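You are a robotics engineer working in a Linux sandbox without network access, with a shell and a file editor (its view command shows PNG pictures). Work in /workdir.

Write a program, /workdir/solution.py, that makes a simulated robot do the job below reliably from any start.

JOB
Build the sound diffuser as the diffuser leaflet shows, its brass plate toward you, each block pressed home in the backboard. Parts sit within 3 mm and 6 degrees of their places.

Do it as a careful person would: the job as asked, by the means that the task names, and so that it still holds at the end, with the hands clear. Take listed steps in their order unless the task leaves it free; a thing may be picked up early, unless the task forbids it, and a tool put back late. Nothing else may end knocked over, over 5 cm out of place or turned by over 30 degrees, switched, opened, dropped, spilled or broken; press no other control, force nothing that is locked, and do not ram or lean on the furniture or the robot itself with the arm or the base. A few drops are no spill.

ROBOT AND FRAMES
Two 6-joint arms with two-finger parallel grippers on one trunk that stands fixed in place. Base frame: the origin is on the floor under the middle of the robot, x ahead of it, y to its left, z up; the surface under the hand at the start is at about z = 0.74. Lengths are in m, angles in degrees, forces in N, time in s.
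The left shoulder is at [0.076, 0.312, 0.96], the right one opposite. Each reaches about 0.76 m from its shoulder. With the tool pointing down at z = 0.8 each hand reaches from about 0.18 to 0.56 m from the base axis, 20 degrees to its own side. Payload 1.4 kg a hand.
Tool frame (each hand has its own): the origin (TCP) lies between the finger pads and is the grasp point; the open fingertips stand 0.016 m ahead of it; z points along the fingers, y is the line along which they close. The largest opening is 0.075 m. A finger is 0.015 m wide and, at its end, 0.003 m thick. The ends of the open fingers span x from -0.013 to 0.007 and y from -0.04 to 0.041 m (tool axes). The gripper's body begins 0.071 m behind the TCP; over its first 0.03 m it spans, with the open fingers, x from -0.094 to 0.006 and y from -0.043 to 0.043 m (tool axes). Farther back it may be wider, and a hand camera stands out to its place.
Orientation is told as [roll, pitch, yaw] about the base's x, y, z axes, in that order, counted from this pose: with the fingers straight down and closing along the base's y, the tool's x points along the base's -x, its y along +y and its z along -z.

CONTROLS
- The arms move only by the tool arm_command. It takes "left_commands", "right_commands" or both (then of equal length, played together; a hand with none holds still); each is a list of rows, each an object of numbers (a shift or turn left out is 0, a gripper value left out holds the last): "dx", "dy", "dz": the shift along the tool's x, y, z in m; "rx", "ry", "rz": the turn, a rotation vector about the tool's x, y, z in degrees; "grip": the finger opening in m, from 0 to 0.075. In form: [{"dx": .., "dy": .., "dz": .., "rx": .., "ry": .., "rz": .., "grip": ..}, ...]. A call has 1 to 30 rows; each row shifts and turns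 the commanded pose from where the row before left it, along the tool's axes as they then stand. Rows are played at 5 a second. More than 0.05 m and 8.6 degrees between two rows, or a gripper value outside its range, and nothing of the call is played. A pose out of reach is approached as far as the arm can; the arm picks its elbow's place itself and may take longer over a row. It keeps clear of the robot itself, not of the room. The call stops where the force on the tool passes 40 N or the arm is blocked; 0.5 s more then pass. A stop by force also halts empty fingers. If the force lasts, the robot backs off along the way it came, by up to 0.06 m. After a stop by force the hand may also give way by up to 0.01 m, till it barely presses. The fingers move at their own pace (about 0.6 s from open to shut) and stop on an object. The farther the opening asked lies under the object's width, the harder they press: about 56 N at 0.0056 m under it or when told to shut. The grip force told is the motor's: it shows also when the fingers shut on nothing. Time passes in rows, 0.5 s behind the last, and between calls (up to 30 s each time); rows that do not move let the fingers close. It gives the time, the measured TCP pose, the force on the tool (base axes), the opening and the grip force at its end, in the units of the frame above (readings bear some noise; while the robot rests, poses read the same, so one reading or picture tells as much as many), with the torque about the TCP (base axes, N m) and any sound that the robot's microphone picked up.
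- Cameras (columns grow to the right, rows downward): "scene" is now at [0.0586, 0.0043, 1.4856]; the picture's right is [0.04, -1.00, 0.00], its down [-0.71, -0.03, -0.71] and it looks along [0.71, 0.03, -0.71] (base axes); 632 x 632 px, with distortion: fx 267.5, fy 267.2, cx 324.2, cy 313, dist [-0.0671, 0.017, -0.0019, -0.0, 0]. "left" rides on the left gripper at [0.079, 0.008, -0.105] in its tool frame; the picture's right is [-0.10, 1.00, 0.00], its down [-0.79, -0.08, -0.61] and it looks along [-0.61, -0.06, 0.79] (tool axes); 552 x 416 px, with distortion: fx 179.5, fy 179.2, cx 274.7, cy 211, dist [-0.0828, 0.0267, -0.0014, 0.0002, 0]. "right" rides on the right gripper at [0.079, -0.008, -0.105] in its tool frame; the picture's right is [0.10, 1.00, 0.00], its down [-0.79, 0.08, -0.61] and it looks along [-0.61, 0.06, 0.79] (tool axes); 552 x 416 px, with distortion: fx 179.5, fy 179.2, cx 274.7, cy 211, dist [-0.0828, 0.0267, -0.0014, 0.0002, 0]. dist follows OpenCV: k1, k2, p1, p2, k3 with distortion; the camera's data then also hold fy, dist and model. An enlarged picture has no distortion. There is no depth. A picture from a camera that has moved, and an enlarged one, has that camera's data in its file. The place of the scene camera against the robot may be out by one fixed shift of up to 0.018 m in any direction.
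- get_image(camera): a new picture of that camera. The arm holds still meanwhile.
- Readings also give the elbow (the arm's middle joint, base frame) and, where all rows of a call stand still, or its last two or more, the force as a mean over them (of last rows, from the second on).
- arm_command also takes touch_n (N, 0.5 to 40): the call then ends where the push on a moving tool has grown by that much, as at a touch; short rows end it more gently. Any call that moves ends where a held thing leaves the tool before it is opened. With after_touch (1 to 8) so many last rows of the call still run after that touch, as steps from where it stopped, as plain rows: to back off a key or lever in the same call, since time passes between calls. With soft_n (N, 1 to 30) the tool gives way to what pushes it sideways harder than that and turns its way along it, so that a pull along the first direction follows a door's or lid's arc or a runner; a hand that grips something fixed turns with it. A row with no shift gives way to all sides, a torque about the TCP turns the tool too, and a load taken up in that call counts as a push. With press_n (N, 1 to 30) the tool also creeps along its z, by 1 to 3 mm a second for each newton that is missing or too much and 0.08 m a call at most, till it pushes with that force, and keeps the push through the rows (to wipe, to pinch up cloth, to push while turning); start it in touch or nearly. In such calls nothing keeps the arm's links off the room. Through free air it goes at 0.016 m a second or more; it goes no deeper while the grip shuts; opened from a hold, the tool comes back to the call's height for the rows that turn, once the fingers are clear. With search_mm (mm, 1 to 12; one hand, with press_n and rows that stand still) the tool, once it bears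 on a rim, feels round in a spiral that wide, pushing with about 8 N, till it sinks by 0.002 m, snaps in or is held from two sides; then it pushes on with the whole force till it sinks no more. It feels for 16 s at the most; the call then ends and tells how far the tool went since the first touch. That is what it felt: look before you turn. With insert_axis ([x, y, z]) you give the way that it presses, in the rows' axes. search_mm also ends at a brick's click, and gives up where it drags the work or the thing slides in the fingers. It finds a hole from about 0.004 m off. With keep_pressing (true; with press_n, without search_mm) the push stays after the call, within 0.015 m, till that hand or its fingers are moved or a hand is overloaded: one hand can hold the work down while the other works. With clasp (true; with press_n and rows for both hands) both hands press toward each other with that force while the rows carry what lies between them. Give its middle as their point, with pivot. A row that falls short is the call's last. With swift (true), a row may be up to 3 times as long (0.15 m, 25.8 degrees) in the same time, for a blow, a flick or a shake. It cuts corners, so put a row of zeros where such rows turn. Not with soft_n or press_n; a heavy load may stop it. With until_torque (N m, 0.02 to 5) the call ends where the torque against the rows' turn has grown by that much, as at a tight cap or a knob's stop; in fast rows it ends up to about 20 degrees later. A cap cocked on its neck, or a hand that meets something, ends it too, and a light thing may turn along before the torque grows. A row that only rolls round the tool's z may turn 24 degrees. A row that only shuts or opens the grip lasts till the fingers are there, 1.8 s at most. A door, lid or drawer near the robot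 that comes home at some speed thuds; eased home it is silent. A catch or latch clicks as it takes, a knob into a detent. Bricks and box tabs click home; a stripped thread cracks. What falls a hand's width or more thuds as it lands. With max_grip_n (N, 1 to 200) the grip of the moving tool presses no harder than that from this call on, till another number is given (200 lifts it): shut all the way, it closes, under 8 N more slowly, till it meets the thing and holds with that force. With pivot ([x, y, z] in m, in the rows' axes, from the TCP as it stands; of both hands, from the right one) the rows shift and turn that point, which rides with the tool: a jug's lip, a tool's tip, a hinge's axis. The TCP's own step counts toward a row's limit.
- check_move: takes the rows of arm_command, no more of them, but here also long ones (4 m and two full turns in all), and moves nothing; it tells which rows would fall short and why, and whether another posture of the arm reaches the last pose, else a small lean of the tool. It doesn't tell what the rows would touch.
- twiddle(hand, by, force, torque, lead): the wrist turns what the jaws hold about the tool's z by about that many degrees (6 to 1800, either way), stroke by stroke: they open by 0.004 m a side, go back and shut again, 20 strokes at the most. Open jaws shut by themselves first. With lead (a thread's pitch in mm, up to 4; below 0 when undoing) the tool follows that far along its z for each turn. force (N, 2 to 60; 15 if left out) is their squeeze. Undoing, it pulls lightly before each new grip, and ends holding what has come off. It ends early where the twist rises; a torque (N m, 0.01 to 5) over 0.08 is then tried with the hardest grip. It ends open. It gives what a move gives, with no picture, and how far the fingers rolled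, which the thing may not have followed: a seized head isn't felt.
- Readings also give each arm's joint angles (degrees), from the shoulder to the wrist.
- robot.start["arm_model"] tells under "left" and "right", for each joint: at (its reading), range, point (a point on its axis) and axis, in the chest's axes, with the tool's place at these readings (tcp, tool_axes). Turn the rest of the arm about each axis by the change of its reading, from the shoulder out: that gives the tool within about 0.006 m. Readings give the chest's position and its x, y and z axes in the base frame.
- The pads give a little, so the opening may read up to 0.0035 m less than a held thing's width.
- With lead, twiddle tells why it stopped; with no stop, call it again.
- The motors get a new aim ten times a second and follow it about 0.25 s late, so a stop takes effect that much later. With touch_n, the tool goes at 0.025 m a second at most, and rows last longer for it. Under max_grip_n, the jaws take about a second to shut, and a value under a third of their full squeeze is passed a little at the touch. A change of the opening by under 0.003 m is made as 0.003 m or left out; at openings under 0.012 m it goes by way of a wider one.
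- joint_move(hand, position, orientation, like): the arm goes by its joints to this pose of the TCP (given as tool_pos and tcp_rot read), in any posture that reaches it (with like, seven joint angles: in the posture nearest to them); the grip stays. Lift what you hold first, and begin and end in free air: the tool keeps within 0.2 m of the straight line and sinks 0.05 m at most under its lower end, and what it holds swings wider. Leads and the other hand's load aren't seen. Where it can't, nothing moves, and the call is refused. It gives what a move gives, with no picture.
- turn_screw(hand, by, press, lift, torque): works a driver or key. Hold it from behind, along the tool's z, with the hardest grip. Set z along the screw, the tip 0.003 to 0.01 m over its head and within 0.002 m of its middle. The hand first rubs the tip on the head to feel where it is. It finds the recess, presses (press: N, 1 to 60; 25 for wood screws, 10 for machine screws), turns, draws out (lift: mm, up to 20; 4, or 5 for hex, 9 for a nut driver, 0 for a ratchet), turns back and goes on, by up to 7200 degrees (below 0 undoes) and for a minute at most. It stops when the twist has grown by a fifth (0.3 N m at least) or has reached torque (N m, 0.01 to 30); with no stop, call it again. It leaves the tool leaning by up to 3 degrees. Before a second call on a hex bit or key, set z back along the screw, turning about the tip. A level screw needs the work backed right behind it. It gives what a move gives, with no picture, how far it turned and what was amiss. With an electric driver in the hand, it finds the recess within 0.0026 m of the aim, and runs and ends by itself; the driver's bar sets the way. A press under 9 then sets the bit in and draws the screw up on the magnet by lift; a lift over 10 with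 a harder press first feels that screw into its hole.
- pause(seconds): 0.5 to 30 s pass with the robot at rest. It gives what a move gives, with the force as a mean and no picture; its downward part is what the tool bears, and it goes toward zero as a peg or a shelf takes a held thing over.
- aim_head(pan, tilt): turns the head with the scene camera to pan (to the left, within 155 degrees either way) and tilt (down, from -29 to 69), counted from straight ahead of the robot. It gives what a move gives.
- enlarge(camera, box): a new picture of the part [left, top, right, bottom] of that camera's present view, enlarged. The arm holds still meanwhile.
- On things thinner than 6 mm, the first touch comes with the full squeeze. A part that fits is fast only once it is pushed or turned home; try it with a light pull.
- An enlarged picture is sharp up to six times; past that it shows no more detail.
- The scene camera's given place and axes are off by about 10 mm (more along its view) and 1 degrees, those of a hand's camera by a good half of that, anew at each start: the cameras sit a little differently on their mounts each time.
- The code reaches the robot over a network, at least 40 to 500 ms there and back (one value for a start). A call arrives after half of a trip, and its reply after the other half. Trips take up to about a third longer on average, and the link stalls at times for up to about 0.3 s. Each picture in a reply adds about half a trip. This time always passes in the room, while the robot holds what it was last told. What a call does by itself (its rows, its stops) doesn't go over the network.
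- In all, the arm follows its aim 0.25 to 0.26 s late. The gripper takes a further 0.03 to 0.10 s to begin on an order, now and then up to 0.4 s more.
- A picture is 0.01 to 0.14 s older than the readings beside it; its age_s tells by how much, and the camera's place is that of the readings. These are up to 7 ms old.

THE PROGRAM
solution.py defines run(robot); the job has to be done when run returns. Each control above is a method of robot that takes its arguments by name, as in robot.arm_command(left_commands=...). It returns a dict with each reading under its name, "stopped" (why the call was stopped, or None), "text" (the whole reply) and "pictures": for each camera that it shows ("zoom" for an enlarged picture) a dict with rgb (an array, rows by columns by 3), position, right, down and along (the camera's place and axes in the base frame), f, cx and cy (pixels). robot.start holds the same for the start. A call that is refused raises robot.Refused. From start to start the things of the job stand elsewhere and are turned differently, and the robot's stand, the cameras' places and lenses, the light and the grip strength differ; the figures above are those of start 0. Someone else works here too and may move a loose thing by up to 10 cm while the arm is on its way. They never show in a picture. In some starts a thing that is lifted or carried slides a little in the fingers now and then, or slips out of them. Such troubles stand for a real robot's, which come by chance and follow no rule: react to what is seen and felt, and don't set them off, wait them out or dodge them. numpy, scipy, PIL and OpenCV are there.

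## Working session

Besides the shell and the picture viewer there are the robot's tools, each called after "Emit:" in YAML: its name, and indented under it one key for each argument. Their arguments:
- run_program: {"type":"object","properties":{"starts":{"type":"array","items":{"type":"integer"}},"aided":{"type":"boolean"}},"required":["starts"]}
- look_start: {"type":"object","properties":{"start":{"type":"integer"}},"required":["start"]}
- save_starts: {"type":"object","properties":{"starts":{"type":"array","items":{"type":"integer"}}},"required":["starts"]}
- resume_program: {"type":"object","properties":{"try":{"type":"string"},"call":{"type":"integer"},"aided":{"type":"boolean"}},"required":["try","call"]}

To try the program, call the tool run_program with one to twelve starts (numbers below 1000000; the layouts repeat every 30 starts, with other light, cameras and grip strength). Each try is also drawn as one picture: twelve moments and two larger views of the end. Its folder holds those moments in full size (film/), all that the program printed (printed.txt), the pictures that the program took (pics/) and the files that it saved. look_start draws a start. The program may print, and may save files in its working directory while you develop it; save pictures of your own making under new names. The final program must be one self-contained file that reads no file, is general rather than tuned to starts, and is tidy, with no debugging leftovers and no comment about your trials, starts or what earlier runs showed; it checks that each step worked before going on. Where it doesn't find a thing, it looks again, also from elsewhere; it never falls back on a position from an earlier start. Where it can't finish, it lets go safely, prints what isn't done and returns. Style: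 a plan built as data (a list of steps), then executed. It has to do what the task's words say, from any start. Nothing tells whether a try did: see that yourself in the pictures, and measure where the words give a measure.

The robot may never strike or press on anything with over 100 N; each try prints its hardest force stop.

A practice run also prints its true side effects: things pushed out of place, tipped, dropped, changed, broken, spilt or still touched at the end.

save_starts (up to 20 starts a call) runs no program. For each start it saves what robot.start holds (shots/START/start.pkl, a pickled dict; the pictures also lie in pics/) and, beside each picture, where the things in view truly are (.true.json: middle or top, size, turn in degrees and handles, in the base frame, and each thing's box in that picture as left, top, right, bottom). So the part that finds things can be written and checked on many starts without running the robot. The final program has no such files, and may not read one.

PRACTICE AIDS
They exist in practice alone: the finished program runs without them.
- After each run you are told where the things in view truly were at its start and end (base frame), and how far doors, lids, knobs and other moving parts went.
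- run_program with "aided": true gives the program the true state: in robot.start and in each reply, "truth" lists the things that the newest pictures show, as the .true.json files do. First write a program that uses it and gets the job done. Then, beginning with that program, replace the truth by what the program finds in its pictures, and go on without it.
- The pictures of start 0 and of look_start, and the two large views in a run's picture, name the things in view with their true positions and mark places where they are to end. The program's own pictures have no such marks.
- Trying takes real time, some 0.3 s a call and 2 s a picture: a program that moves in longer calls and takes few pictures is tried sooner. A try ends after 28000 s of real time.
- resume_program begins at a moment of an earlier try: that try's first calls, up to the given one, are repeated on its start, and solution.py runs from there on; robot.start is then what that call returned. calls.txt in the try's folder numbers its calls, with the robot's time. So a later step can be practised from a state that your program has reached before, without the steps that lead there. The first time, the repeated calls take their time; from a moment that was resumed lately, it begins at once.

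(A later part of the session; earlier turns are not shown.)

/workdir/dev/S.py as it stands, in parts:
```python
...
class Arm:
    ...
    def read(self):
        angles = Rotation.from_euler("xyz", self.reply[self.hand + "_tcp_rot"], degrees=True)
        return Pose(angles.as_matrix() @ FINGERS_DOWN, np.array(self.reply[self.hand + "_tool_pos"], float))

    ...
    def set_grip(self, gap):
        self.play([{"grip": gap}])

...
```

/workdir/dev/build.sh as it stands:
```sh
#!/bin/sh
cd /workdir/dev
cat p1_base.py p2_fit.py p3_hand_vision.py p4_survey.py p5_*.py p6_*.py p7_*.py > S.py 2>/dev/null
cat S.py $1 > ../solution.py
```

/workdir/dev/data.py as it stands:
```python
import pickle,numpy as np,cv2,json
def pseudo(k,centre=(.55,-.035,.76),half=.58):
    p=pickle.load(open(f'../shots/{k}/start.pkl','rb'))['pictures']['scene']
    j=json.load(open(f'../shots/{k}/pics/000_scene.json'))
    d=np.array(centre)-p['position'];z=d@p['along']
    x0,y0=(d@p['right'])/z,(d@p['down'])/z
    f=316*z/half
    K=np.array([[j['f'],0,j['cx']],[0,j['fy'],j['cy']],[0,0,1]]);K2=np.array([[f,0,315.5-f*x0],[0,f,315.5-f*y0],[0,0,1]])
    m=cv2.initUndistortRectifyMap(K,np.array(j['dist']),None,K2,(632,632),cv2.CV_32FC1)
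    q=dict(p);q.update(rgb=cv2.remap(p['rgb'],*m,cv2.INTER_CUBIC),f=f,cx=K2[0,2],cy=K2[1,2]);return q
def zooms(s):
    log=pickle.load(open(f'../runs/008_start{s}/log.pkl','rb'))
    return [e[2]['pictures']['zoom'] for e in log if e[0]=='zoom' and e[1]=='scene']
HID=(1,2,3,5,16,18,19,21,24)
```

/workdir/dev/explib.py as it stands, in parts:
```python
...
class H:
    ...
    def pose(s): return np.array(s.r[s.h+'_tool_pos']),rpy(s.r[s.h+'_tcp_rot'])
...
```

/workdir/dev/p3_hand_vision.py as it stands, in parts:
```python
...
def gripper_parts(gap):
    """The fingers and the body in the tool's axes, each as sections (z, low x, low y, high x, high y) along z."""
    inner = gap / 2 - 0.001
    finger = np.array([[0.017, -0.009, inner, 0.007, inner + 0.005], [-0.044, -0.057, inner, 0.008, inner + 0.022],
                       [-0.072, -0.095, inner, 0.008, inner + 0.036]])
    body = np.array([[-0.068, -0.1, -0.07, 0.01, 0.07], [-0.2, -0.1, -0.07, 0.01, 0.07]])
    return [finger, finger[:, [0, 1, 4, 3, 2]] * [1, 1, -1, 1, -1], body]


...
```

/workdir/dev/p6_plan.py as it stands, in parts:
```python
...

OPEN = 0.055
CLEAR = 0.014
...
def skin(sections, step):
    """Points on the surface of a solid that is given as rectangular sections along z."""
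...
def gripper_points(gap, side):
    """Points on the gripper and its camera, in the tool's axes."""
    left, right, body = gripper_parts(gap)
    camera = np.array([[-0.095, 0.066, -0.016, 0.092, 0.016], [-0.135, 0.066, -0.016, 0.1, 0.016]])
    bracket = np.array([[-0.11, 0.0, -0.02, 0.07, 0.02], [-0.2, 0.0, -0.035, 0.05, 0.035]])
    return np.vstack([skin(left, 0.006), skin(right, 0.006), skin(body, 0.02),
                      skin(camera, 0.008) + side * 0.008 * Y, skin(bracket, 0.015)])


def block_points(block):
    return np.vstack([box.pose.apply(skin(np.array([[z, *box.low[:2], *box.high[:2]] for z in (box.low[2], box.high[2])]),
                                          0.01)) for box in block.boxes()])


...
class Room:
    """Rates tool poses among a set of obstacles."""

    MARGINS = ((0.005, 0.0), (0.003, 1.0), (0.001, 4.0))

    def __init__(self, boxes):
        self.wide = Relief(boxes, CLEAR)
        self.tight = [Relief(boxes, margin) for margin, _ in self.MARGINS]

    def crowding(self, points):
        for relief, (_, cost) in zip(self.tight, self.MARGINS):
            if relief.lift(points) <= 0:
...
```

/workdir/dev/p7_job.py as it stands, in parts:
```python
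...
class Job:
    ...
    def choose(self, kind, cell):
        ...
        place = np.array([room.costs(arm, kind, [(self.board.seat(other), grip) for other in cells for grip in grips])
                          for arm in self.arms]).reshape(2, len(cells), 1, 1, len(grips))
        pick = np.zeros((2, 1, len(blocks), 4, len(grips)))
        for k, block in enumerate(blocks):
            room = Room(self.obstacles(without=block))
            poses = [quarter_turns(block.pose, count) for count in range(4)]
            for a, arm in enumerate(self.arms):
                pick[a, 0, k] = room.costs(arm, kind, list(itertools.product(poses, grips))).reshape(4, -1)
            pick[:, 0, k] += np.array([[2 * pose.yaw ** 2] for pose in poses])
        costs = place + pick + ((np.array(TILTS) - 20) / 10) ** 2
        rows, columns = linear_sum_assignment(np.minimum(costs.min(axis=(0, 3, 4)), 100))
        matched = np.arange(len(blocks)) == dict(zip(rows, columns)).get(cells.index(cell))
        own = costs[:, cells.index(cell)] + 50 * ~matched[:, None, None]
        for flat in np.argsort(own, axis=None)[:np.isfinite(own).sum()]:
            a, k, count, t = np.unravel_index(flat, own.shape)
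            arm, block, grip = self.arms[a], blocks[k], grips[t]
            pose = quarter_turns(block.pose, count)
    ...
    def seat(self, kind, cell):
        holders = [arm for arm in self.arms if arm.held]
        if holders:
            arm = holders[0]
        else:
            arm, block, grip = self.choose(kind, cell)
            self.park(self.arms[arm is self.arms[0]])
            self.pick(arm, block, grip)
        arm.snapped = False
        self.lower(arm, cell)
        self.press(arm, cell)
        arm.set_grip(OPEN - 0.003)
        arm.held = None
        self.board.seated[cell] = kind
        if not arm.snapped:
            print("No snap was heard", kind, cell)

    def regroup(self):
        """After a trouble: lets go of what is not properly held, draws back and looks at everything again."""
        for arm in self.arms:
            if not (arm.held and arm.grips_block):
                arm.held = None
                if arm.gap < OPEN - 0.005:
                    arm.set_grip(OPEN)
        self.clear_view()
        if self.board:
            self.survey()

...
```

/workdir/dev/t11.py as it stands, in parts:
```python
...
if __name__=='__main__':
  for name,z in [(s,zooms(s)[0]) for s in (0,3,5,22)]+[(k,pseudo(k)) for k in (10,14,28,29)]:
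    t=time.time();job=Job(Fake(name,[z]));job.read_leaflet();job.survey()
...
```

View /workdir/pics/m.png

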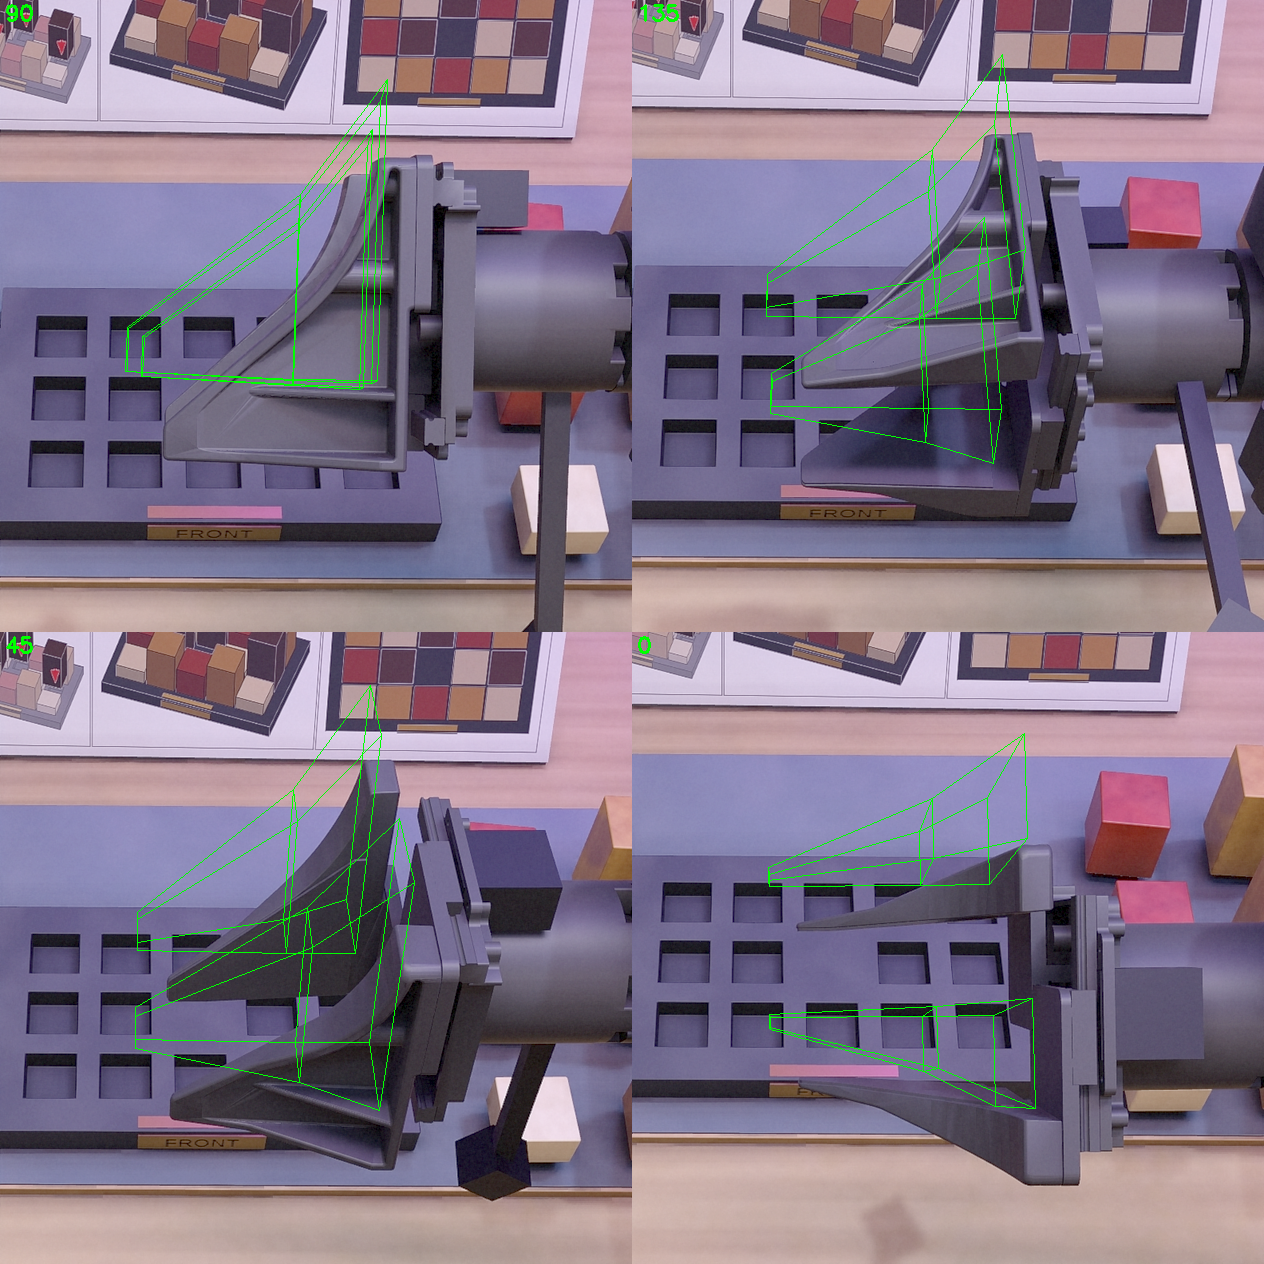

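```bash
cd /workdir/dev; python - <<'EOF'
s=open('p3_hand_vision.py').read()
a=s.index('    finger = np.array([[0.017');b=s.index('    return [finger,')
s=s[:a]+'''    finger = np.array([[0.017, -0.009, inner, 0.007, inner + 0.005], [-0.044, -0.057, inner, 0.008, inner + 0.02],
                       [-0.068, -0.095, inner, 0.008, inner + 0.028], [-0.083, -0.095, inner, 0.008, inner + 0.028]])
    body = np.array([[-0.07, -0.095, -0.044, 0.008, 0.044], [-0.2, -0.095, -0.044, 0.008, 0.044]])
'''+s[b:]
open('p3_hand_vision.py','w').write(s)
s=open('p6_plan.py').read()
a=s.index('    camera = np.array');b=s.index('def block_points')
s=s[:a]+'''    camera = np.array([[-0.097, 0.086, -0.014, 0.091, 0.014], [-0.1145, 0.068, -0.014, 0.104, 0.014],
                       [-0.132, 0.081, -0.014, 0.087, 0.014]])
    stalk = np.array([[-0.112, 0.0, -0.008, 0.075, 0.008], [-0.13, 0.0, -0.008, 0.075, 0.008]])
    return np.vstack([skin(left, 0.006), skin(right, 0.006), skin(body, 0.02),
                      np.vstack([skin(camera, 0.007), skin(stalk, 0.012)]) + side * 0.008 * Y])


'''+s[b:]
s=s.replace("OPEN = 0.055","OPEN = 0.052").replace("MARGINS = ((0.005, 0.0), (0.003, 1.0), (0.001, 4.0))","MARGINS = ((0.005, 0.0), (0.003, 1.0), (0.001, 4.0), (-0.001, 12.0))")
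open('p6_plan.py','w').write(s)
s=open('p7_job.py').read()
s=s.replace("arm.set_grip(OPEN - 0.003)","arm.set_grip(OPEN)").replace("[[2 * pose.yaw ** 2]","[[3 * pose.yaw ** 2]")
open('p7_job.py','w').write(s)
s=open('t11.py').read()
s=s.replace("[(s,zooms(s)[0]) for s in (0,3,5,22)]+[(k,pseudo(k)) for k in (10,14,28,29)]","[(0,zooms(0)[0])]")
open('t11.py','w').write(s)
EOF
./build.sh; python t11.py
```

```text
0 14 [517.04 -35.25 772.  ] [557.63 -34.65 750.  ] [ 743.55 -162.81  760.  ] [1.46 3.35] [ 0.43  3.64  7.75 -0.73  0.12 -0.  ] 3.9
short (0, 1) left [0.61 0.14] -5 tilt 35 strain [0.  0.2] clear -0.1 5.1 0.3
short (1, 3) left [0.45 0.22] -3 tilt 40 strain [0.   0.56] clear 16.5 5.5 0.2
short (2, 0) left [0.53 0.14] 2 tilt 20 strain [0. 0.] clear 1.6 4.6 0.2
short (2, 4) right [ 0.45 -0.21] 1 tilt 20 strain [0. 0.] clear 5.5 4.6 0.1
medium (0, 3) right [ 0.61 -0.21] -6 tilt 30 strain [0. 0.] clear 15.0 20.2 0.2
medium (1, 0) left [0.45 0.14] 7 tilt 25 strain [0. 0.] clear 36.5 16.7 0.1
medium (2, 2) right [ 0.53 -0.21] -1 tilt 20 strain [0. 0.] clear 11.8 16.7 0.1
tall (0, 0) left [0.51 0.29] 0 tilt 35 strain [0. 0.] clear 17.4 21.2 0.3
tall (0, 4) right [ 0.45 -0.29] -4 tilt 30 strain [0. 0.] clear 30.3 5.1 0.2
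tall (2, 1) right [ 0.61 -0.29] -3 tilt 30 strain [0. 0.] clear 39.6 5.1 0.1
tall (2, 3) right [ 0.53 -0.29] -7 tilt 30 strain [0. 0.] clear 13.8 5.1 0.1
extra tall (0, 2) left [0.53 0.22] 4 tilt 45 strain [0.   0.42] clear 46.0 31.3 0.2
extra tall (1, 1) left [0.61 0.22] 2 tilt 40 strain [0. 0.] clear 92.5 9.5 0.2
extra tall (1, 4) right [ 0.51 -0.36] 7 tilt 25 strain [0. 0.] clear 85.2 17.5 0.1
```

```bash
cd /workdir/dev; ls; wc -l p*.py; cat build.sh
```

```text
S.py
a1.py
build.sh
data.py
e1.py
e2.py
e3.py
e4.py
e5.py
e6.py
explib.py
explib2.py
kin.py
mont.py
p1_base.py
p2_fit.py
p3_hand_vision.py
p4_survey.py
p5_arm.py
p6_plan.py
p7_job.py
res.pkl
t1.py
t10.py
t11.py
t12.py
t13.py
t2.py
t3.py
t4.py
t5.py
t6.py
t7.py
t8.py
t9.py
viz.py
  223 p1_base.py
  209 p2_fit.py
   75 p3_hand_vision.py
  166 p4_survey.py
  183 p5_arm.py
  111 p6_plan.py
  363 p7_job.py
 1330 total
#!/bin/sh
cd /workdir/dev
cat p1_base.py p2_fit.py p3_hand_vision.py p4_survey.py p5_*.py p6_*.py p7_*.py > S.py 2>/dev/null
cat S.py $1 > ../solution.py
```

```bash
cd /workdir/dev; cat p1_base.py p2_fit.py
```

```text
"""Builds the sound diffuser that the leaflet shows.

The head camera reads the leaflet's plan view and finds the backboard and the blocks. From these a list of steps
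is made and then worked through. Each hand is steered by its own camera: the edges of the known solids are fitted
to its pictures, which tells where the fingers and the held block truly are against the block or the socket.
"""
import functools
import itertools
from dataclasses import dataclass

import cv2
import numpy as np
from scipy.optimize import linear_sum_assignment
from scipy.spatial import ConvexHull
from scipy.spatial.transform import Rotation

cv2.setNumThreads(1)

# The kit. Lengths in m. The kinds are listed in the order of the leaflet's steps.
HEIGHTS = {"short": 0.025, "medium": 0.050, "tall": 0.075, "extra tall": 0.100}
SIDE = 0.040
TENON, TENON_SIDE = 0.012, 0.028
SOCKET = 0.0290
BEVEL = 0.0003
PITCH = 0.042
ROWS, COLUMNS = 3, 5
BOARD = np.array([0.154, 0.238, 0.021])
PLATE = (-0.0762, -0.0668, 0.035)
TRAY = np.array([0.274, 0.762, 0.010])
RIM = 0.009
FLOOR_Z = 0.750
TABLE_Z = 0.740

X, Y, Z = np.eye(3)
FINGERS_DOWN = np.diag([-1.0, 1.0, -1.0])


class Trouble(Exception):
    """A step did not work out; the message says how."""


# ---------------------------------------------------------------- geometry

def turn(vector):
    return Rotation.from_rotvec(vector).as_matrix()


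def turn_vector(matrix):
    return Rotation.from_matrix(matrix).as_rotvec()


def wrap(angle, period):
    return (angle + period / 2) % period - period / 2


@dataclass
class Pose:
    R: np.ndarray
    p: np.ndarray

    def __matmul__(self, other):
        return Pose(self.R @ other.R, self.R @ other.p + self.p)

    def inverse(self):
        return Pose(self.R.T, -self.R.T @ self.p)

    def apply(self, points):
        return np.asarray(points) @ self.R.T + self.p

    def shifted(self, shift):
        return Pose(self.R, self.p + shift)

    def nudged(self, twist):
        """Shifted by twist[:3] and turned about its own origin by twist[3:], both in the outer axes."""
        return Pose(turn(twist[3:]) @ self.R, self.p + twist[:3])

    def twist_to(self, other):
        return np.r_[other.p - self.p, turn_vector(other.R @ self.R.T)]

    @property
    def yaw(self):
        return float(np.arctan2(-self.R[0, 1], self.R[1, 1]))


IDENTITY = Pose(np.eye(3), np.zeros(3))


def upright(x, y, z, yaw):
    return Pose(turn(yaw * Z), np.array([x, y, z], float))


def box_corners(low, high):
    return np.array(list(itertools.product(*zip(low, high))), float)


def hull_planes(points):
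    """Rows [n, d] such that n . x + d <= 0 inside the convex hull of the points."""
    return np.unique(np.round(ConvexHull(points).equations, 7), axis=0)


def placed_planes(planes, pose):
    normals = planes[:, :3] @ pose.R.T
    return np.c_[normals, planes[:, 3] - normals @ pose.p]


def box_edges(low, high):
    """Each edge as its two ends, the normals of its two faces and the way to its darker side (if known)."""
    edges = []
    for axis in range(3):
        u, v = (axis + 1) % 3, (axis + 2) % 3
        for su, sv in itertools.product((-1, 1), repeat=2):
            a, b = np.array(low, float), np.array(high, float)
            a[u] = b[u] = high[u] if su > 0 else low[u]
            a[v] = b[v] = high[v] if sv > 0 else low[v]
            edges.append([a, b, su * np.eye(3)[u], sv * np.eye(3)[v], np.zeros(3)])
    return edges


def cell_offset(cell):
    """Rows count from the back and columns from the left, as in the leaflet's view from above."""
    row, column = cell
    return np.array([((ROWS - 1) / 2 - row) * PITCH, ((COLUMNS - 1) / 2 - column) * PITCH, 0.0])


def block_extent(kind):
    """The low and high corners of a block's body as its bevelled edges show."""
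    return np.array([[-SIDE / 2, -SIDE / 2, 0], [SIDE / 2, SIDE / 2, HEIGHTS[kind]]]) + [[BEVEL], [-BEVEL]]


@dataclass
class Box:
    pose: Pose
    low: np.ndarray
    high: np.ndarray

    def planes(self):
        return placed_planes(np.r_[np.c_[np.eye(3), -self.high], np.c_[-np.eye(3), self.low]], self.pose)

    def distance(self, points):
        """How far each point is from the box; negative inside it."""
        local = (points - self.pose.p) @ self.pose.R
        beyond = np.maximum(self.low - local, local - self.high)
        return np.linalg.norm(np.maximum(beyond, 0), axis=-1) + np.minimum(beyond.max(axis=-1), 0)

    def corners(self):
        return self.pose.apply(box_corners(self.low, self.high))


class Block:
    """A block. Its pose is that of its shoulder's middle, where the tenon begins; z runs up the block."""

    def __init__(self, kind, pose):
        self.kind, self.pose, self.height = kind, pose, HEIGHTS[kind]

    def boxes(self):
        half = TENON_SIDE / 2
        return [Box(self.pose, *block_extent(self.kind)),
                Box(self.pose, np.array([-half, -half, -TENON]), np.array([half, half, 0]))]

    def visible_edges(self):
        return np.array(box_edges(*block_extent(self.kind)))

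    @property
    def middle(self):
        return self.pose.apply(self.height / 2 * Z)

    @property
    def standing(self):
        return self.pose.R[2, 2] > 0.95


class Board:
    """The backboard and the blocks seated in it. Its pose is that of its top's middle; the plate is toward -x."""

    def __init__(self, pose, cells):
        self.pose, self.cells, self.seated = pose, list(cells), {}
        self.low, self.high = BOARD * [-0.5, -0.5, -1], BOARD * [0.5, 0.5, 0]

    def seat(self, cell):
        return self.pose @ Pose(np.eye(3), cell_offset(cell))

    def blocks(self):
        return [Block(kind, self.seat(cell)) for cell, kind in self.seated.items()]

    def boxes(self):
        return [Box(self.pose, self.low, self.high)] + [block.boxes()[0] for block in self.blocks()]

    def visible_edges(self):
        edges = box_edges(self.low, self.high)
        near, far, half = PLATE
        for x, darker in ((near, -X), (far, X)):
            edges.append([np.array([x, -half, 0]), np.array([x, half, 0]), Z, Z, darker])
        for side in (-1, 1):
            edges.append([np.array([near, side * half, 0]), np.array([far, side * half, 0]), Z, Z, side * Y])
        for cell in self.cells:
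            middle = cell_offset(cell)
            if cell in self.seated:
                edges += box_edges(*(middle + block_extent(self.seated[cell])))
                continue
            for out, along in ((X, Y), (-X, Y), (Y, X), (-Y, X)):
                rim = middle + out * SOCKET / 2
                edges.append([rim - along * SOCKET / 2, rim + along * SOCKET / 2, -out, -out, -Z - out])
        return np.array(edges)


class Tray:
    """The tray with a rim at either end. Its pose is that of its floor's middle."""

    def __init__(self, pose):
        self.pose = pose

    def boxes(self):
        x, y, z = TRAY * [0.5, 0.5, 1]
        return [Box(self.pose, np.array(low), np.array(high)) for low, high in (
            ([-x, -y, -z], [x, y, 0]), ([-x, y, -z], [x, y + RIM, RIM]), ([-x, -y - RIM, -z], [x, -y, RIM]))]

    def visible_edges(self):
        edges = np.array([edge for box in self.boxes() for edge in box_edges(box.low, box.high)])
        return edges[edges[:, :2, 2].min(axis=1) >= 0]

    def floor_under(self, points):
        inside = np.all(np.abs(self.pose.inverse().apply(points))[..., :2] < TRAY[:2] / 2 + 0.005, axis=-1)
        return np.where(inside, self.pose.p[2], self.pose.p[2] - TRAY[2])

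# ---------------------------------------------------------------- fitting solids to pictures

def sample(image, pixels):
    """The image's values at the pixels, an array of shape (n, m, 2)."""
    pixels = np.asarray(pixels, np.float32)
    return cv2.remap(image, pixels[..., 0], pixels[..., 1], cv2.INTER_LINEAR, borderMode=cv2.BORDER_CONSTANT)


def camera_pose(picture):
    axes = np.c_[picture["right"], picture["down"], picture["along"]]
    return Pose(Rotation.from_matrix(axes).as_matrix(), np.array(picture["position"], float))


class View:
    """An enlarged (undistorted) picture. The camera rides on the rig, whose pose a fit may correct."""

    def __init__(self, picture, rig, mount, spacing=9.0):
        self.rgb = np.asarray(picture["rgb"], np.float32)
        self.f, self.centre = picture["f"], np.array([picture["cx"], picture["cy"]])
        self.size = np.array(self.rgb.shape[1::-1])
        self.rig, self.mount, self.spacing = rig, mount, spacing
        smooth = cv2.GaussianBlur(self.rgb, (0, 0), 1.0)
        level = 8 * (cv2.GaussianBlur(self.rgb.mean(axis=2), (0, 0), 6.0) + 20)[..., None]
        self.gx = cv2.Sobel(smooth, cv2.CV_32F, 1, 0) / level
        self.gy = cv2.Sobel(smooth, cv2.CV_32F, 0, 1) / level
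        self.maps = {}

    @property
    def camera(self):
        return self.rig @ self.mount

    def project(self, points, camera=None):
        camera = camera or self.camera
        local = (points - camera.p) @ camera.R
        return self.centre + self.f * local[..., :2] / np.maximum(local[..., 2:], 1e-3)

    def holds(self, pixels, margin=3):
        return np.all((pixels > margin) & (pixels < self.size - 1 - margin), axis=-1)

    def colours(self, points):
        return sample(self.rgb, self.project(points).reshape(-1, points.shape[-2], 2)).reshape(points.shape)

    def edge_maps(self, blur):
        """How strongly edges of each of eight directions stand out near each pixel."""
        if blur not in self.maps:
            layers = []
            for angle in np.arange(8) * np.pi / 8:
                across = cv2.GaussianBlur(self.gx * np.float32(np.cos(angle)) + self.gy * np.float32(np.sin(angle)),
                                          (0, 0), 1.0)
                along = self.gy * np.float32(np.cos(angle)) - self.gx * np.float32(np.sin(angle))
                power = np.linalg.norm(across, axis=2) - 1.5 * np.linalg.norm(along, axis=2)
                layers.append(cv2.GaussianBlur(edge_strength(power), (0, 0), blur))
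            self.maps[blur] = np.array(layers)
        return self.maps[blur]

    def edge_support(self, pixels, normals, blur):
        """Mean edge strength under each set of model pixels."""
        bins = np.round(np.arctan2(normals[..., 1], normals[..., 0]) * 8 / np.pi).astype(int) % 8
        spots = np.clip(np.round(pixels), 0, self.size - 1).astype(int)
        return (self.edge_maps(blur)[bins, spots[..., 1], spots[..., 0]] * self.holds(pixels, 0)).mean(axis=-1)


def edge_strength(gradient):
    square = np.maximum(gradient, 0) ** 2
    return square / (square + 0.045 ** 2)


def hidden(eye, points, solids):
    """Which points lie behind or inside any of the convex solids, seen from the eye."""
    rays = points - eye
    reach = 1 - 0.0015 / np.linalg.norm(rays, axis=1)
    result = np.zeros(len(points), bool)
    for planes in solids:
        rate = rays @ planes[:, :3].T
        cross = -(planes[:, :3] @ eye + planes[:, 3]) / np.where(np.abs(rate) < 1e-9, 1e-9, rate)
        enter = np.where(rate < -1e-9, cross, 0).max(axis=1)
        leave = np.where(rate >= -1e-9, cross, np.inf).min(axis=1)
        result |= (enter < leave - 1e-4) & (enter < reach)
    return result


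def edge_points(view, body, solids):
    """Points on the body's edges that the camera sees: rows of (point, direction, darker side), in its own axes."""
    edges = body.visible_edges()
    camera = view.camera
    sight = body.pose.inverse().apply(camera.p) - (edges[:, 0] + edges[:, 1]) / 2
    sight /= np.linalg.norm(sight, axis=1, keepdims=True)
    facing = np.maximum((sight * edges[:, 2]).sum(axis=1), (sight * edges[:, 3]).sum(axis=1))
    edges = edges[facing > 0.04]
    ends = view.project(body.pose.apply(edges[:, :2]))
    counts = np.clip(np.linalg.norm(ends[:, 1] - ends[:, 0], axis=1) / view.spacing, 1, 40).astype(int)
    edges = np.repeat(edges, counts, axis=0)
    share = np.concatenate([(np.arange(n) + 0.75) / (n + 0.5) for n in counts] + [[]])[:, None]
    span = edges[:, 1] - edges[:, 0]
    points = np.stack([edges[:, 0] + share * span, span / np.linalg.norm(span, axis=1, keepdims=True),
                       edges[:, 4]], axis=1)
    world = body.pose.apply(points[:, 0])
    keep = view.holds(view.project(world)) & ((world - camera.p) @ camera.R[:, 2] > 0.02)
    return points[keep][~hidden(camera.p, world[keep], solids)]


def projected_edges(view, pose, points):
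    """World points, pixels, unit normals in the picture, and the sign of the brightness step along each normal."""
    world = pose.apply(points[:, 0])
    pixels = view.project(world)
    along = view.project(world + 1e-4 * points[:, 1] @ pose.R.T) - pixels
    normals = along[:, ::-1] * [-1, 1] / (np.linalg.norm(along, axis=1, keepdims=True) + 1e-12)
    darker = view.project(world + 1e-4 * points[:, 2] @ pose.R.T) - pixels
    return world, pixels, normals, -np.sign(np.round((darker * normals).sum(axis=1), 6))


def find_edges(view, pixels, normals, signs, width):
    """For each model pixel: how far along its normal the picture's edge lies, and how sure that is (0 to 1)."""
    reach = int(2.5 * width) + 2
    steps = np.arange(-reach, reach + 1.0)
    gradient = 0
    for aside in (-3, 0, 3):
        spots = (pixels + aside * normals[:, ::-1] * [1, -1])[:, None] + steps[:, None] * normals[:, None]
        gradient = gradient + (sample(view.gx, spots) * normals[:, :1, None]
                               + sample(view.gy, spots) * normals[:, 1:, None]) / 3
    power = np.linalg.norm(gradient, axis=2) * (gradient.sum(axis=2) * signs[:, None] >= 0)
    before, here, after = power[:, :-2], power[:, 1:-1], power[:, 2:]
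    offsets = steps[1:-1] + np.clip(0.5 * (after - before) / np.maximum(2 * here - before - after, 1e-9), -1, 1)
    weights = ((here > before) & (here >= after)) * edge_strength(here) * np.exp(-0.5 * (offsets / width) ** 2)
    sharpened = weights ** 2
    return (sharpened * offsets).sum(axis=1) / (sharpened.sum(axis=1) + 1e-12), weights.max(axis=1)


def spread(shift, lift, lean, yaw):
    """Prior spreads of a twist: sideways and upward (m), leaning and about the vertical (degrees)."""
    return np.diag(np.r_[shift, shift, lift, np.radians([lean, lean, yaw])])


FIXED = np.zeros((6, 6))


def fit(view, rig_freedom, movers, solids, widths):
    """Moves the rig and the bodies so that their edges fall on those of the picture.

    movers lists (body, freedom). A freedom is a matrix whose columns are the twists of one standard deviation;
    solids() gives all that hides edges. Returns for each body the count of points seen and their support (0 to 1).
    """
    count = 6 * (1 + len(movers))
    state = np.zeros(count)
    rig, starts = view.rig, [body.pose for body, _ in movers]
    for index, width in enumerate(widths):
        if index % 3 == 0:
            hiding = solids()
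            points = [edge_points(view, body, hiding) for body, _ in movers]
            owner = np.repeat(np.arange(len(movers)), [len(some) for some in points])
        if len(owner) == 0:
            return [(0, 0.0)] * len(movers)
        parts = [projected_edges(view, body.pose, some) for (body, _), some in zip(movers, points)]
        world, pixels, normals, signs = (np.concatenate(column) for column in zip(*parts))
        offsets, weights = find_edges(view, pixels, normals, signs, width)
        camera = view.camera
        depth = (world - camera.p) @ camera.R[:, 2]
        slope = np.c_[view.f * normals, -((pixels - view.centre) * normals).sum(axis=1)] / depth[:, None]
        slope = slope @ camera.R.T
        jacobian = np.zeros((len(owner), count))
        jacobian[:, :6] = -np.c_[slope, np.cross(world - view.rig.p, slope)] @ rig_freedom
        for k, (body, freedom) in enumerate(movers):
            own = owner == k
            jacobian[own, 6 * k + 6:6 * k + 12] = np.c_[slope[own], np.cross(world[own] - body.pose.p,
                                                                               slope[own])] @ freedom
        weighted = jacobian.T * weights / max(width, 1.5) ** 2
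        state += np.linalg.solve(weighted @ jacobian + np.eye(count), weighted @ offsets - state)
        view.rig = rig.nudged(rig_freedom @ state[:6])
        for k, (body, freedom) in enumerate(movers):
            body.pose = starts[k].nudged(freedom @ state[6 * k + 6:6 * k + 12])
    return [(int((owner == k).sum()), float(weights[owner == k].sum() / max((owner == k).sum(), 1)))
            for k in range(len(movers))]


def narrowing(width):
    """Search widths (pixels) from the given one down to the finest."""
    return [w for w in (14, 12, 10, 8, 8, 6, 6, 4, 4, 3, 3, 2, 2, 2, 1.5, 1.5, 1.5) if w <= width]


def solids_of(bodies):
    return [box.planes() for body in bodies for box in body.boxes()]


def support_of(results):
    """The support of all the points of a fit together."""
    return sum(count * support for count, support in results) / max(sum(count for count, _ in results), 1)


def grid(middle, reach, step):
    """Points round the middle, on its level, as far as the reach along x and along y."""
    x, y = (np.arange(-int(far / step), int(far / step) + 1) * step for far in np.broadcast_to(reach, 2))
    return middle + np.stack(np.broadcast_arrays(x[:, None], y, 0.0), axis=-1).reshape(-1, 3)


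def slide_search(view, body, solids, places, yaws, blur=2.0):
    """Tries the body at the places, turned by the yaws, and leaves it where the picture's edges agree best."""
    start, best = body.pose, (-1, body.pose)
    for yaw in np.radians(yaws):
        body.pose = start.nudged(np.r_[0, 0, 0, 0, 0, yaw])
        points = edge_points(view, body, solids_of([body]) + solids)
        if len(points) == 0:
            continue
        world, _, normals, _ = projected_edges(view, body.pose, points[::len(points) // 110 + 1])
        for some in np.array_split(places, len(places) // 2000 + 1):
            support = view.edge_support(view.project(world - start.p + some[:, None]), normals, blur)
            if support.max() > best[0]:
                best = (support.max(), Pose(body.pose.R, some[support.argmax()]))
    body.pose = best[1]
```

```bash
cd /workdir/dev; cat p3_hand_vision.py p4_survey.py
```

```text
# ---------------------------------------------------------------- the gripper as its own camera sees it

def gripper_parts(gap):
    """The fingers and the body in the tool's axes, each as sections (z, low x, low y, high x, high y) along z."""
    inner = gap / 2 - 0.001
    finger = np.array([[0.017, -0.009, inner, 0.007, inner + 0.005], [-0.044, -0.057, inner, 0.008, inner + 0.02],
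                       [-0.068, -0.095, inner, 0.008, inner + 0.028], [-0.083, -0.095, inner, 0.008, inner + 0.028]])
    body = np.array([[-0.07, -0.095, -0.044, 0.008, 0.044], [-0.2, -0.095, -0.044, 0.008, 0.044]])
    return [finger, finger[:, [0, 1, 4, 3, 2]] * [1, 1, -1, 1, -1], body]


def gripper_solids(tool, gap):
    hulls = [np.vstack([box_corners([x0, y0, z], [x1, y1, z]) for z, x0, y0, x1, y1 in part])
             for part in gripper_parts(gap)]
    return [placed_planes(hull_planes(hull), tool) for hull in hulls]


def fingertip(gap, side):
    """The corner of the fingertip that stands highest in the hand's picture."""
    return np.array([0.005, side * (gap / 2 + 0.0016), 0.015])


def mount_from_fingertips(picture, mount, gap):
    """The camera's true place on the tool, from where the open fingertips show against the bare table."""
    view = View(picture, IDENTITY, mount)
    grey = cv2.GaussianBlur(view.rgb.max(axis=2), (0, 0), 1.0)
    tips = np.array([fingertip(gap, side) for side in (-1, 1)])
    seen, reach = [], int(0.12 * view.f)
    for u, v in view.project(tips).astype(int):
        left, top = max(u - reach, 0), max(v - reach, 0)
        window = grey[top:v + reach, left:u + reach]
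        finger, table = np.percentile(window, 3), np.median(window[:5])
        dark = (window < 0.65 * finger + 0.35 * table).astype(np.uint8)
        dark = cv2.morphologyEx(dark, cv2.MORPH_OPEN, np.ones((9, 3)))
        count, labels, stats, _ = cv2.connectedComponentsWithStats(dark)
        if count < 2 or table < finger + 40:
            return None
        rows, columns = np.nonzero(labels == 1 + stats[1:, cv2.CC_STAT_AREA].argmax())
        if rows.min() == 0 or np.ptp(columns[rows <= rows.min() + 5]) > 0.035 * view.f:
            return None
        seen.append([left + columns[rows <= rows.min() + 5].mean(), top + rows.min()])
    freedom, state = spread(0.008, 0.008, 0.6, 0.6), np.zeros(6)

    def miss(at):
        return (view.project(tips, mount.nudged(freedom @ at)) - seen).ravel()

    for _ in range(5):
        slope = np.array([(miss(state + 1e-3 * e) - miss(state)) / 1e-3 for e in np.eye(6)]).T
        state -= np.linalg.solve(slope.T @ slope + np.eye(6), slope.T @ miss(state) + state)
    return mount.nudged(freedom @ state) if np.abs(state).max() < 4 else None


def swing_search(view, bodies, solids, reach, rolls):
    """The likeliest few rig poses among those that turn the camera by up to reach degrees and roll it."""
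    parts = [projected_edges(view, body.pose, edge_points(view, body, solids)) for body in bodies]
    world, _, normals, _ = (np.concatenate(column) for column in zip(*parts))
    if len(world) < 10:
        return [view.rig]
    every = len(world) // 220 + 1
    camera, step = view.camera, 3.0 / view.f
    rays = (world[::every] - camera.p) @ camera.R
    line = np.arange(-int(np.radians(reach) / step), int(np.radians(reach) / step) + 1) * step
    swings = np.array([(a, b, np.radians(c)) for c in rolls for a in line for b in line])
    support = []
    for some in np.array_split(swings, len(rolls)):
        local = rays @ turn(some)
        support.append(view.edge_support(view.centre + view.f * local[..., :2] / local[..., 2:], normals[::every], 2.5))
    support, rigs = np.concatenate(support), []
    for _ in range(3):
        best = swings[support.argmax()]
        rigs.append(Pose(camera.R @ turn(best), camera.p) @ view.mount.inverse())
        support[np.linalg.norm((swings - best)[:, :2], axis=1) < 3.5 * step] = -1
    return rigs



# ---------------------------------------------------------------- finding the things

# How many times brighter than the backboard's top each wood is in red, green and blue: facing up, facing sideways.
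WOOD = {"short": ((3.1, 3.1, 2.2), (1.56, 1.32, 0.78)), "medium": ((2.25, 0.89, 0.81), (1.24, 0.37, 0.23)),
        "tall": ((2.5, 1.85, 1.02), (1.35, 0.85, 0.28)), "extra tall": ((1.09, 0.63, 0.58), (0.62, 0.33, 0.19))}
WOOD_SPREAD = ((0.22, 0.16, 0.24), (0.55, 0.28, 0.40))
# The tones that the leaflet's plan view prints for each kind, and for no block, against their mean.
INK = {"short": (0.62, -0.31, 0.08), "medium": (-0.29, 0.57, -0.22), "tall": (0.16, -0.03, 0.38),
       "extra tall": (-0.55, 0.01, -0.26), None: (-0.59, -0.39, -0.40)}
ALL_CELLS = list(itertools.product(range(ROWS), range(COLUMNS)))


def tone(rgb):
    """Brightness, red over green and green over blue, as logarithms."""
    return np.log(np.minimum(rgb, 255) + 4.0) @ np.array([[1 / 3, 1, 0], [1 / 3, -1, 1], [1 / 3, 0, -1]])


def board_colour(view, board, solids):
    """The colour of the backboard's top, from the bare strips round and between the sockets."""
    points = board.pose.apply([[x, y, 0] for x in np.array([-1.5, -0.5, 0.5, 1.62]) * PITCH
                               for y in np.linspace(-0.112, 0.112, 17)])
    seen = view.holds(view.project(points)) & ~hidden(view.camera.p, points, solids)
    return np.median(view.colours(points[seen][None])[0], axis=0) if seen.any() else None


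def wood_match(colours, kind, sideways, reference):
    """How well colours agree with a face of that kind of block (0 to 1)."""
    miss = (tone(colours) - tone(reference * WOOD[kind][sideways])) / WOOD_SPREAD[sideways]
    return np.exp(-0.125 * np.sum(miss ** 2, axis=-1) ** 1.5)


def colour_support(view, block, solids, reference):
    """The share of the block's faces that shows, and how well that part has the block's colour."""
    low, high = block_extent(block.kind)
    shares = np.array(list(itertools.product((0.2, 0.5, 0.8), repeat=3)))
    points, sideways = [], []
    for axis, end in itertools.product(range(3), (0, 1)):
        face = shares[shares[:, axis] == 0.5]
        face[:, axis] = end
        face, normal = block.pose.apply(low + face * (high - low)), block.pose.R[:, axis] * (2 * end - 1)
        sight = view.camera.p - face.mean(axis=0)
        if normal @ sight > 0.2 * np.linalg.norm(sight):
            points.append(face)
            sideways += [normal[2] < 0.6] * len(face)
    points, sideways = np.concatenate(points), np.array(sideways)
    seen = view.holds(view.project(points)) & ~hidden(view.camera.p, points, solids)
    colours = view.colours(points[None])[0]
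    match = np.where(sideways, *(wood_match(colours, block.kind, side, reference) for side in (1, 0)))
    return seen.mean(), match[seen].sum() / max(seen.sum(), 1)


def block_candidates(view, kind, reference, places):
    """Standing blocks of the kind whose tops have the right colour and outline in the picture, the best first."""
    tops = places + (TENON + HEIGHTS[kind]) * Z
    patch = grid(np.zeros(3), 0.0101, 0.01)
    colour = np.concatenate([wood_match(view.colours(some[:, None] + patch), kind, 0, reference).mean(axis=1)
                             for some in np.array_split(tops, len(tops) // 8000 + 1)])
    places, tops, colour = (column[colour > 0.45] for column in (places, tops, colour))
    if len(places) == 0:
        return []
    outline = np.array([[out * SIDE / 2 + along * k * SIDE, along, 0 * Z] for k in (-0.3, -0.1, 0.1, 0.3)
                        for out, along in ((X, Y), (-X, Y), (Y, X), (-Y, X))])
    yaws, scores = np.radians(np.arange(-45, 45, 15)), []
    for yaw in yaws:
        world, _, normals, _ = projected_edges(view, upright(*tops.mean(axis=0), yaw), outline)
        scores.append(colour * view.edge_support(view.project(world - tops.mean(axis=0) + tops[:, None]), normals, 1.5))
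    scores, found = np.array(scores), []
    while len(found) < 8 and scores.max() > 0.1:
        which, where = np.unravel_index(scores.argmax(), scores.shape)
        found.append(Block(kind, upright(*(places[where] + TENON * Z), yaws[which])))
        scores[:, np.linalg.norm(places - places[where], axis=1) < 0.02] = 0
    return found


def overlaps(block, bodies):
    inner = block.middle + box_corners([-0.012] * 3, [0.012] * 3) @ block.pose.R.T
    return any(box.distance(inner).min() < 0 for body in bodies for box in body.boxes())


def find_blocks(view, wanted, known, places, reference, hiding=()):
    """Finds up to the wanted count of each kind of block at the places, among the known bodies."""
    def rate(block, others):
        solids = solids_of(others) + list(hiding)
        (count, edges), = fit(view, FIXED, [(block, spread(0.004, 0, 0, 10))],
                              lambda: solids + solids_of([block]), narrowing(2))
        shown, colour = colour_support(view, block, solids, reference)
        return edges * colour if count >= 6 and shown > 0.2 else 0.0

    candidates = [block for kind, count in wanted.items() if count > 0
                  for block in block_candidates(view, kind, reference, places)]
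    ratings = {block: rate(block, known) for block in candidates}
    found = []
    while ratings and max(ratings.values()) > 0.35:
        best = max(ratings, key=ratings.get)
        del ratings[best]
        if sum(block.kind == best.kind for block in found) < wanted[best.kind] and not overlaps(best, known + found):
            found.append(best)
            for block in ratings:
                if np.linalg.norm(block.middle - best.middle) < 0.13:
                    ratings[block] = rate(block, known + found)
    return found


def quadrilaterals(rgb):
    """The corners of dark four-sided patches on a bright ground, clockwise from the upper left."""
    blue = cv2.GaussianBlur(rgb[..., 2], (0, 0), 0.7)
    paper = cv2.dilate(blue, np.ones((25, 25)))
    for share in (0.5, 0.6, 0.7):
        for contour in cv2.findContours((blue < share * paper).astype(np.uint8), cv2.RETR_LIST,
                                        cv2.CHAIN_APPROX_SIMPLE)[0]:
            area = cv2.contourArea(contour)
            if area > 500 and cv2.contourArea(contour, oriented=True) < 0:
                points = contour[:, 0].astype(np.float32)
                corners = points[(points @ np.array([[-1, 1, 1, -1], [-1, -1, 1, 1]])).argmax(axis=0)]
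                if 0.9 < cv2.contourArea(corners) / area < 1.1:
                    yield corners


def read_plan_view(view):
    """The leaflet's view from above: its kinds by cell and its corners in the picture, or None."""
    x, y = BOARD[:2] / 2
    frame = np.float32([[x, y], [x, -y], [-x, -y], [-x, y]])
    spots = np.array([grid(cell_offset(cell), 0.0091, 0.009) for cell in ALL_CELLS])[..., :2]
    best, least = None, 12.0
    for corners in quadrilaterals(view.rgb):
        tones = tone(sample(view.rgb, cv2.perspectiveTransform(spots, cv2.getPerspectiveTransform(frame, corners))))
        miss = tones[:, :, None] - tones.mean(axis=(0, 1)) - np.array(list(INK.values()))
        for _ in range(3):
            cost = np.sum((miss / [0.2, 0.12, 0.15]) ** 2, axis=-1).mean(axis=1)
            miss = miss - miss[np.arange(len(cost)), :, cost.argmin(axis=1)].mean(axis=(0, 1))
        kinds = [list(INK)[k] for k in cost.argmin(axis=1)]
        if set(kinds) >= set(HEIGHTS) and cost.min(axis=1).max() < least:
            best = {cell: kind for cell, kind in zip(ALL_CELLS, kinds) if kind}, corners
            least = cost.min(axis=1).max()
    return best


def ground_point(view, pixel, height):
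    ray = view.camera.R @ np.r_[(pixel - view.centre) / view.f, 1]
    return view.camera.p + ray * (height - view.camera.p[2]) / ray[2]


class Head:
    """The head camera. It takes enlarged pictures of parts of the table and keeps what its place was off by."""

    def __init__(self, robot):
        self.robot, self.error, self.whole = robot, np.zeros(6), None

    def aim(self, pan, tilt):
        self.robot.aim_head(pan=pan, tilt=tilt)
        picture = self.robot.get_image(camera="scene")["pictures"]["scene"]
        self.whole = View(picture, camera_pose(picture), IDENTITY)

    def view(self, middle, reach):
        pixel = self.whole.project(np.array(middle, float))
        half = min(self.whole.f * reach / np.linalg.norm(middle - self.whole.camera.p), self.whole.size.min() / 2 - 1)
        pixel = np.clip(pixel, half, self.whole.size - half)
        box = np.r_[pixel - half, pixel + half].astype(int).tolist()
        picture = self.robot.enlarge(camera="scene", box=box)["pictures"]["zoom"]
        self.read = camera_pose(picture)
        return View(picture, self.read.nudged(self.error), IDENTITY, spacing=4.5)

    def note_sighting(self, view):
        self.error = self.read.twist_to(view.rig)
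```

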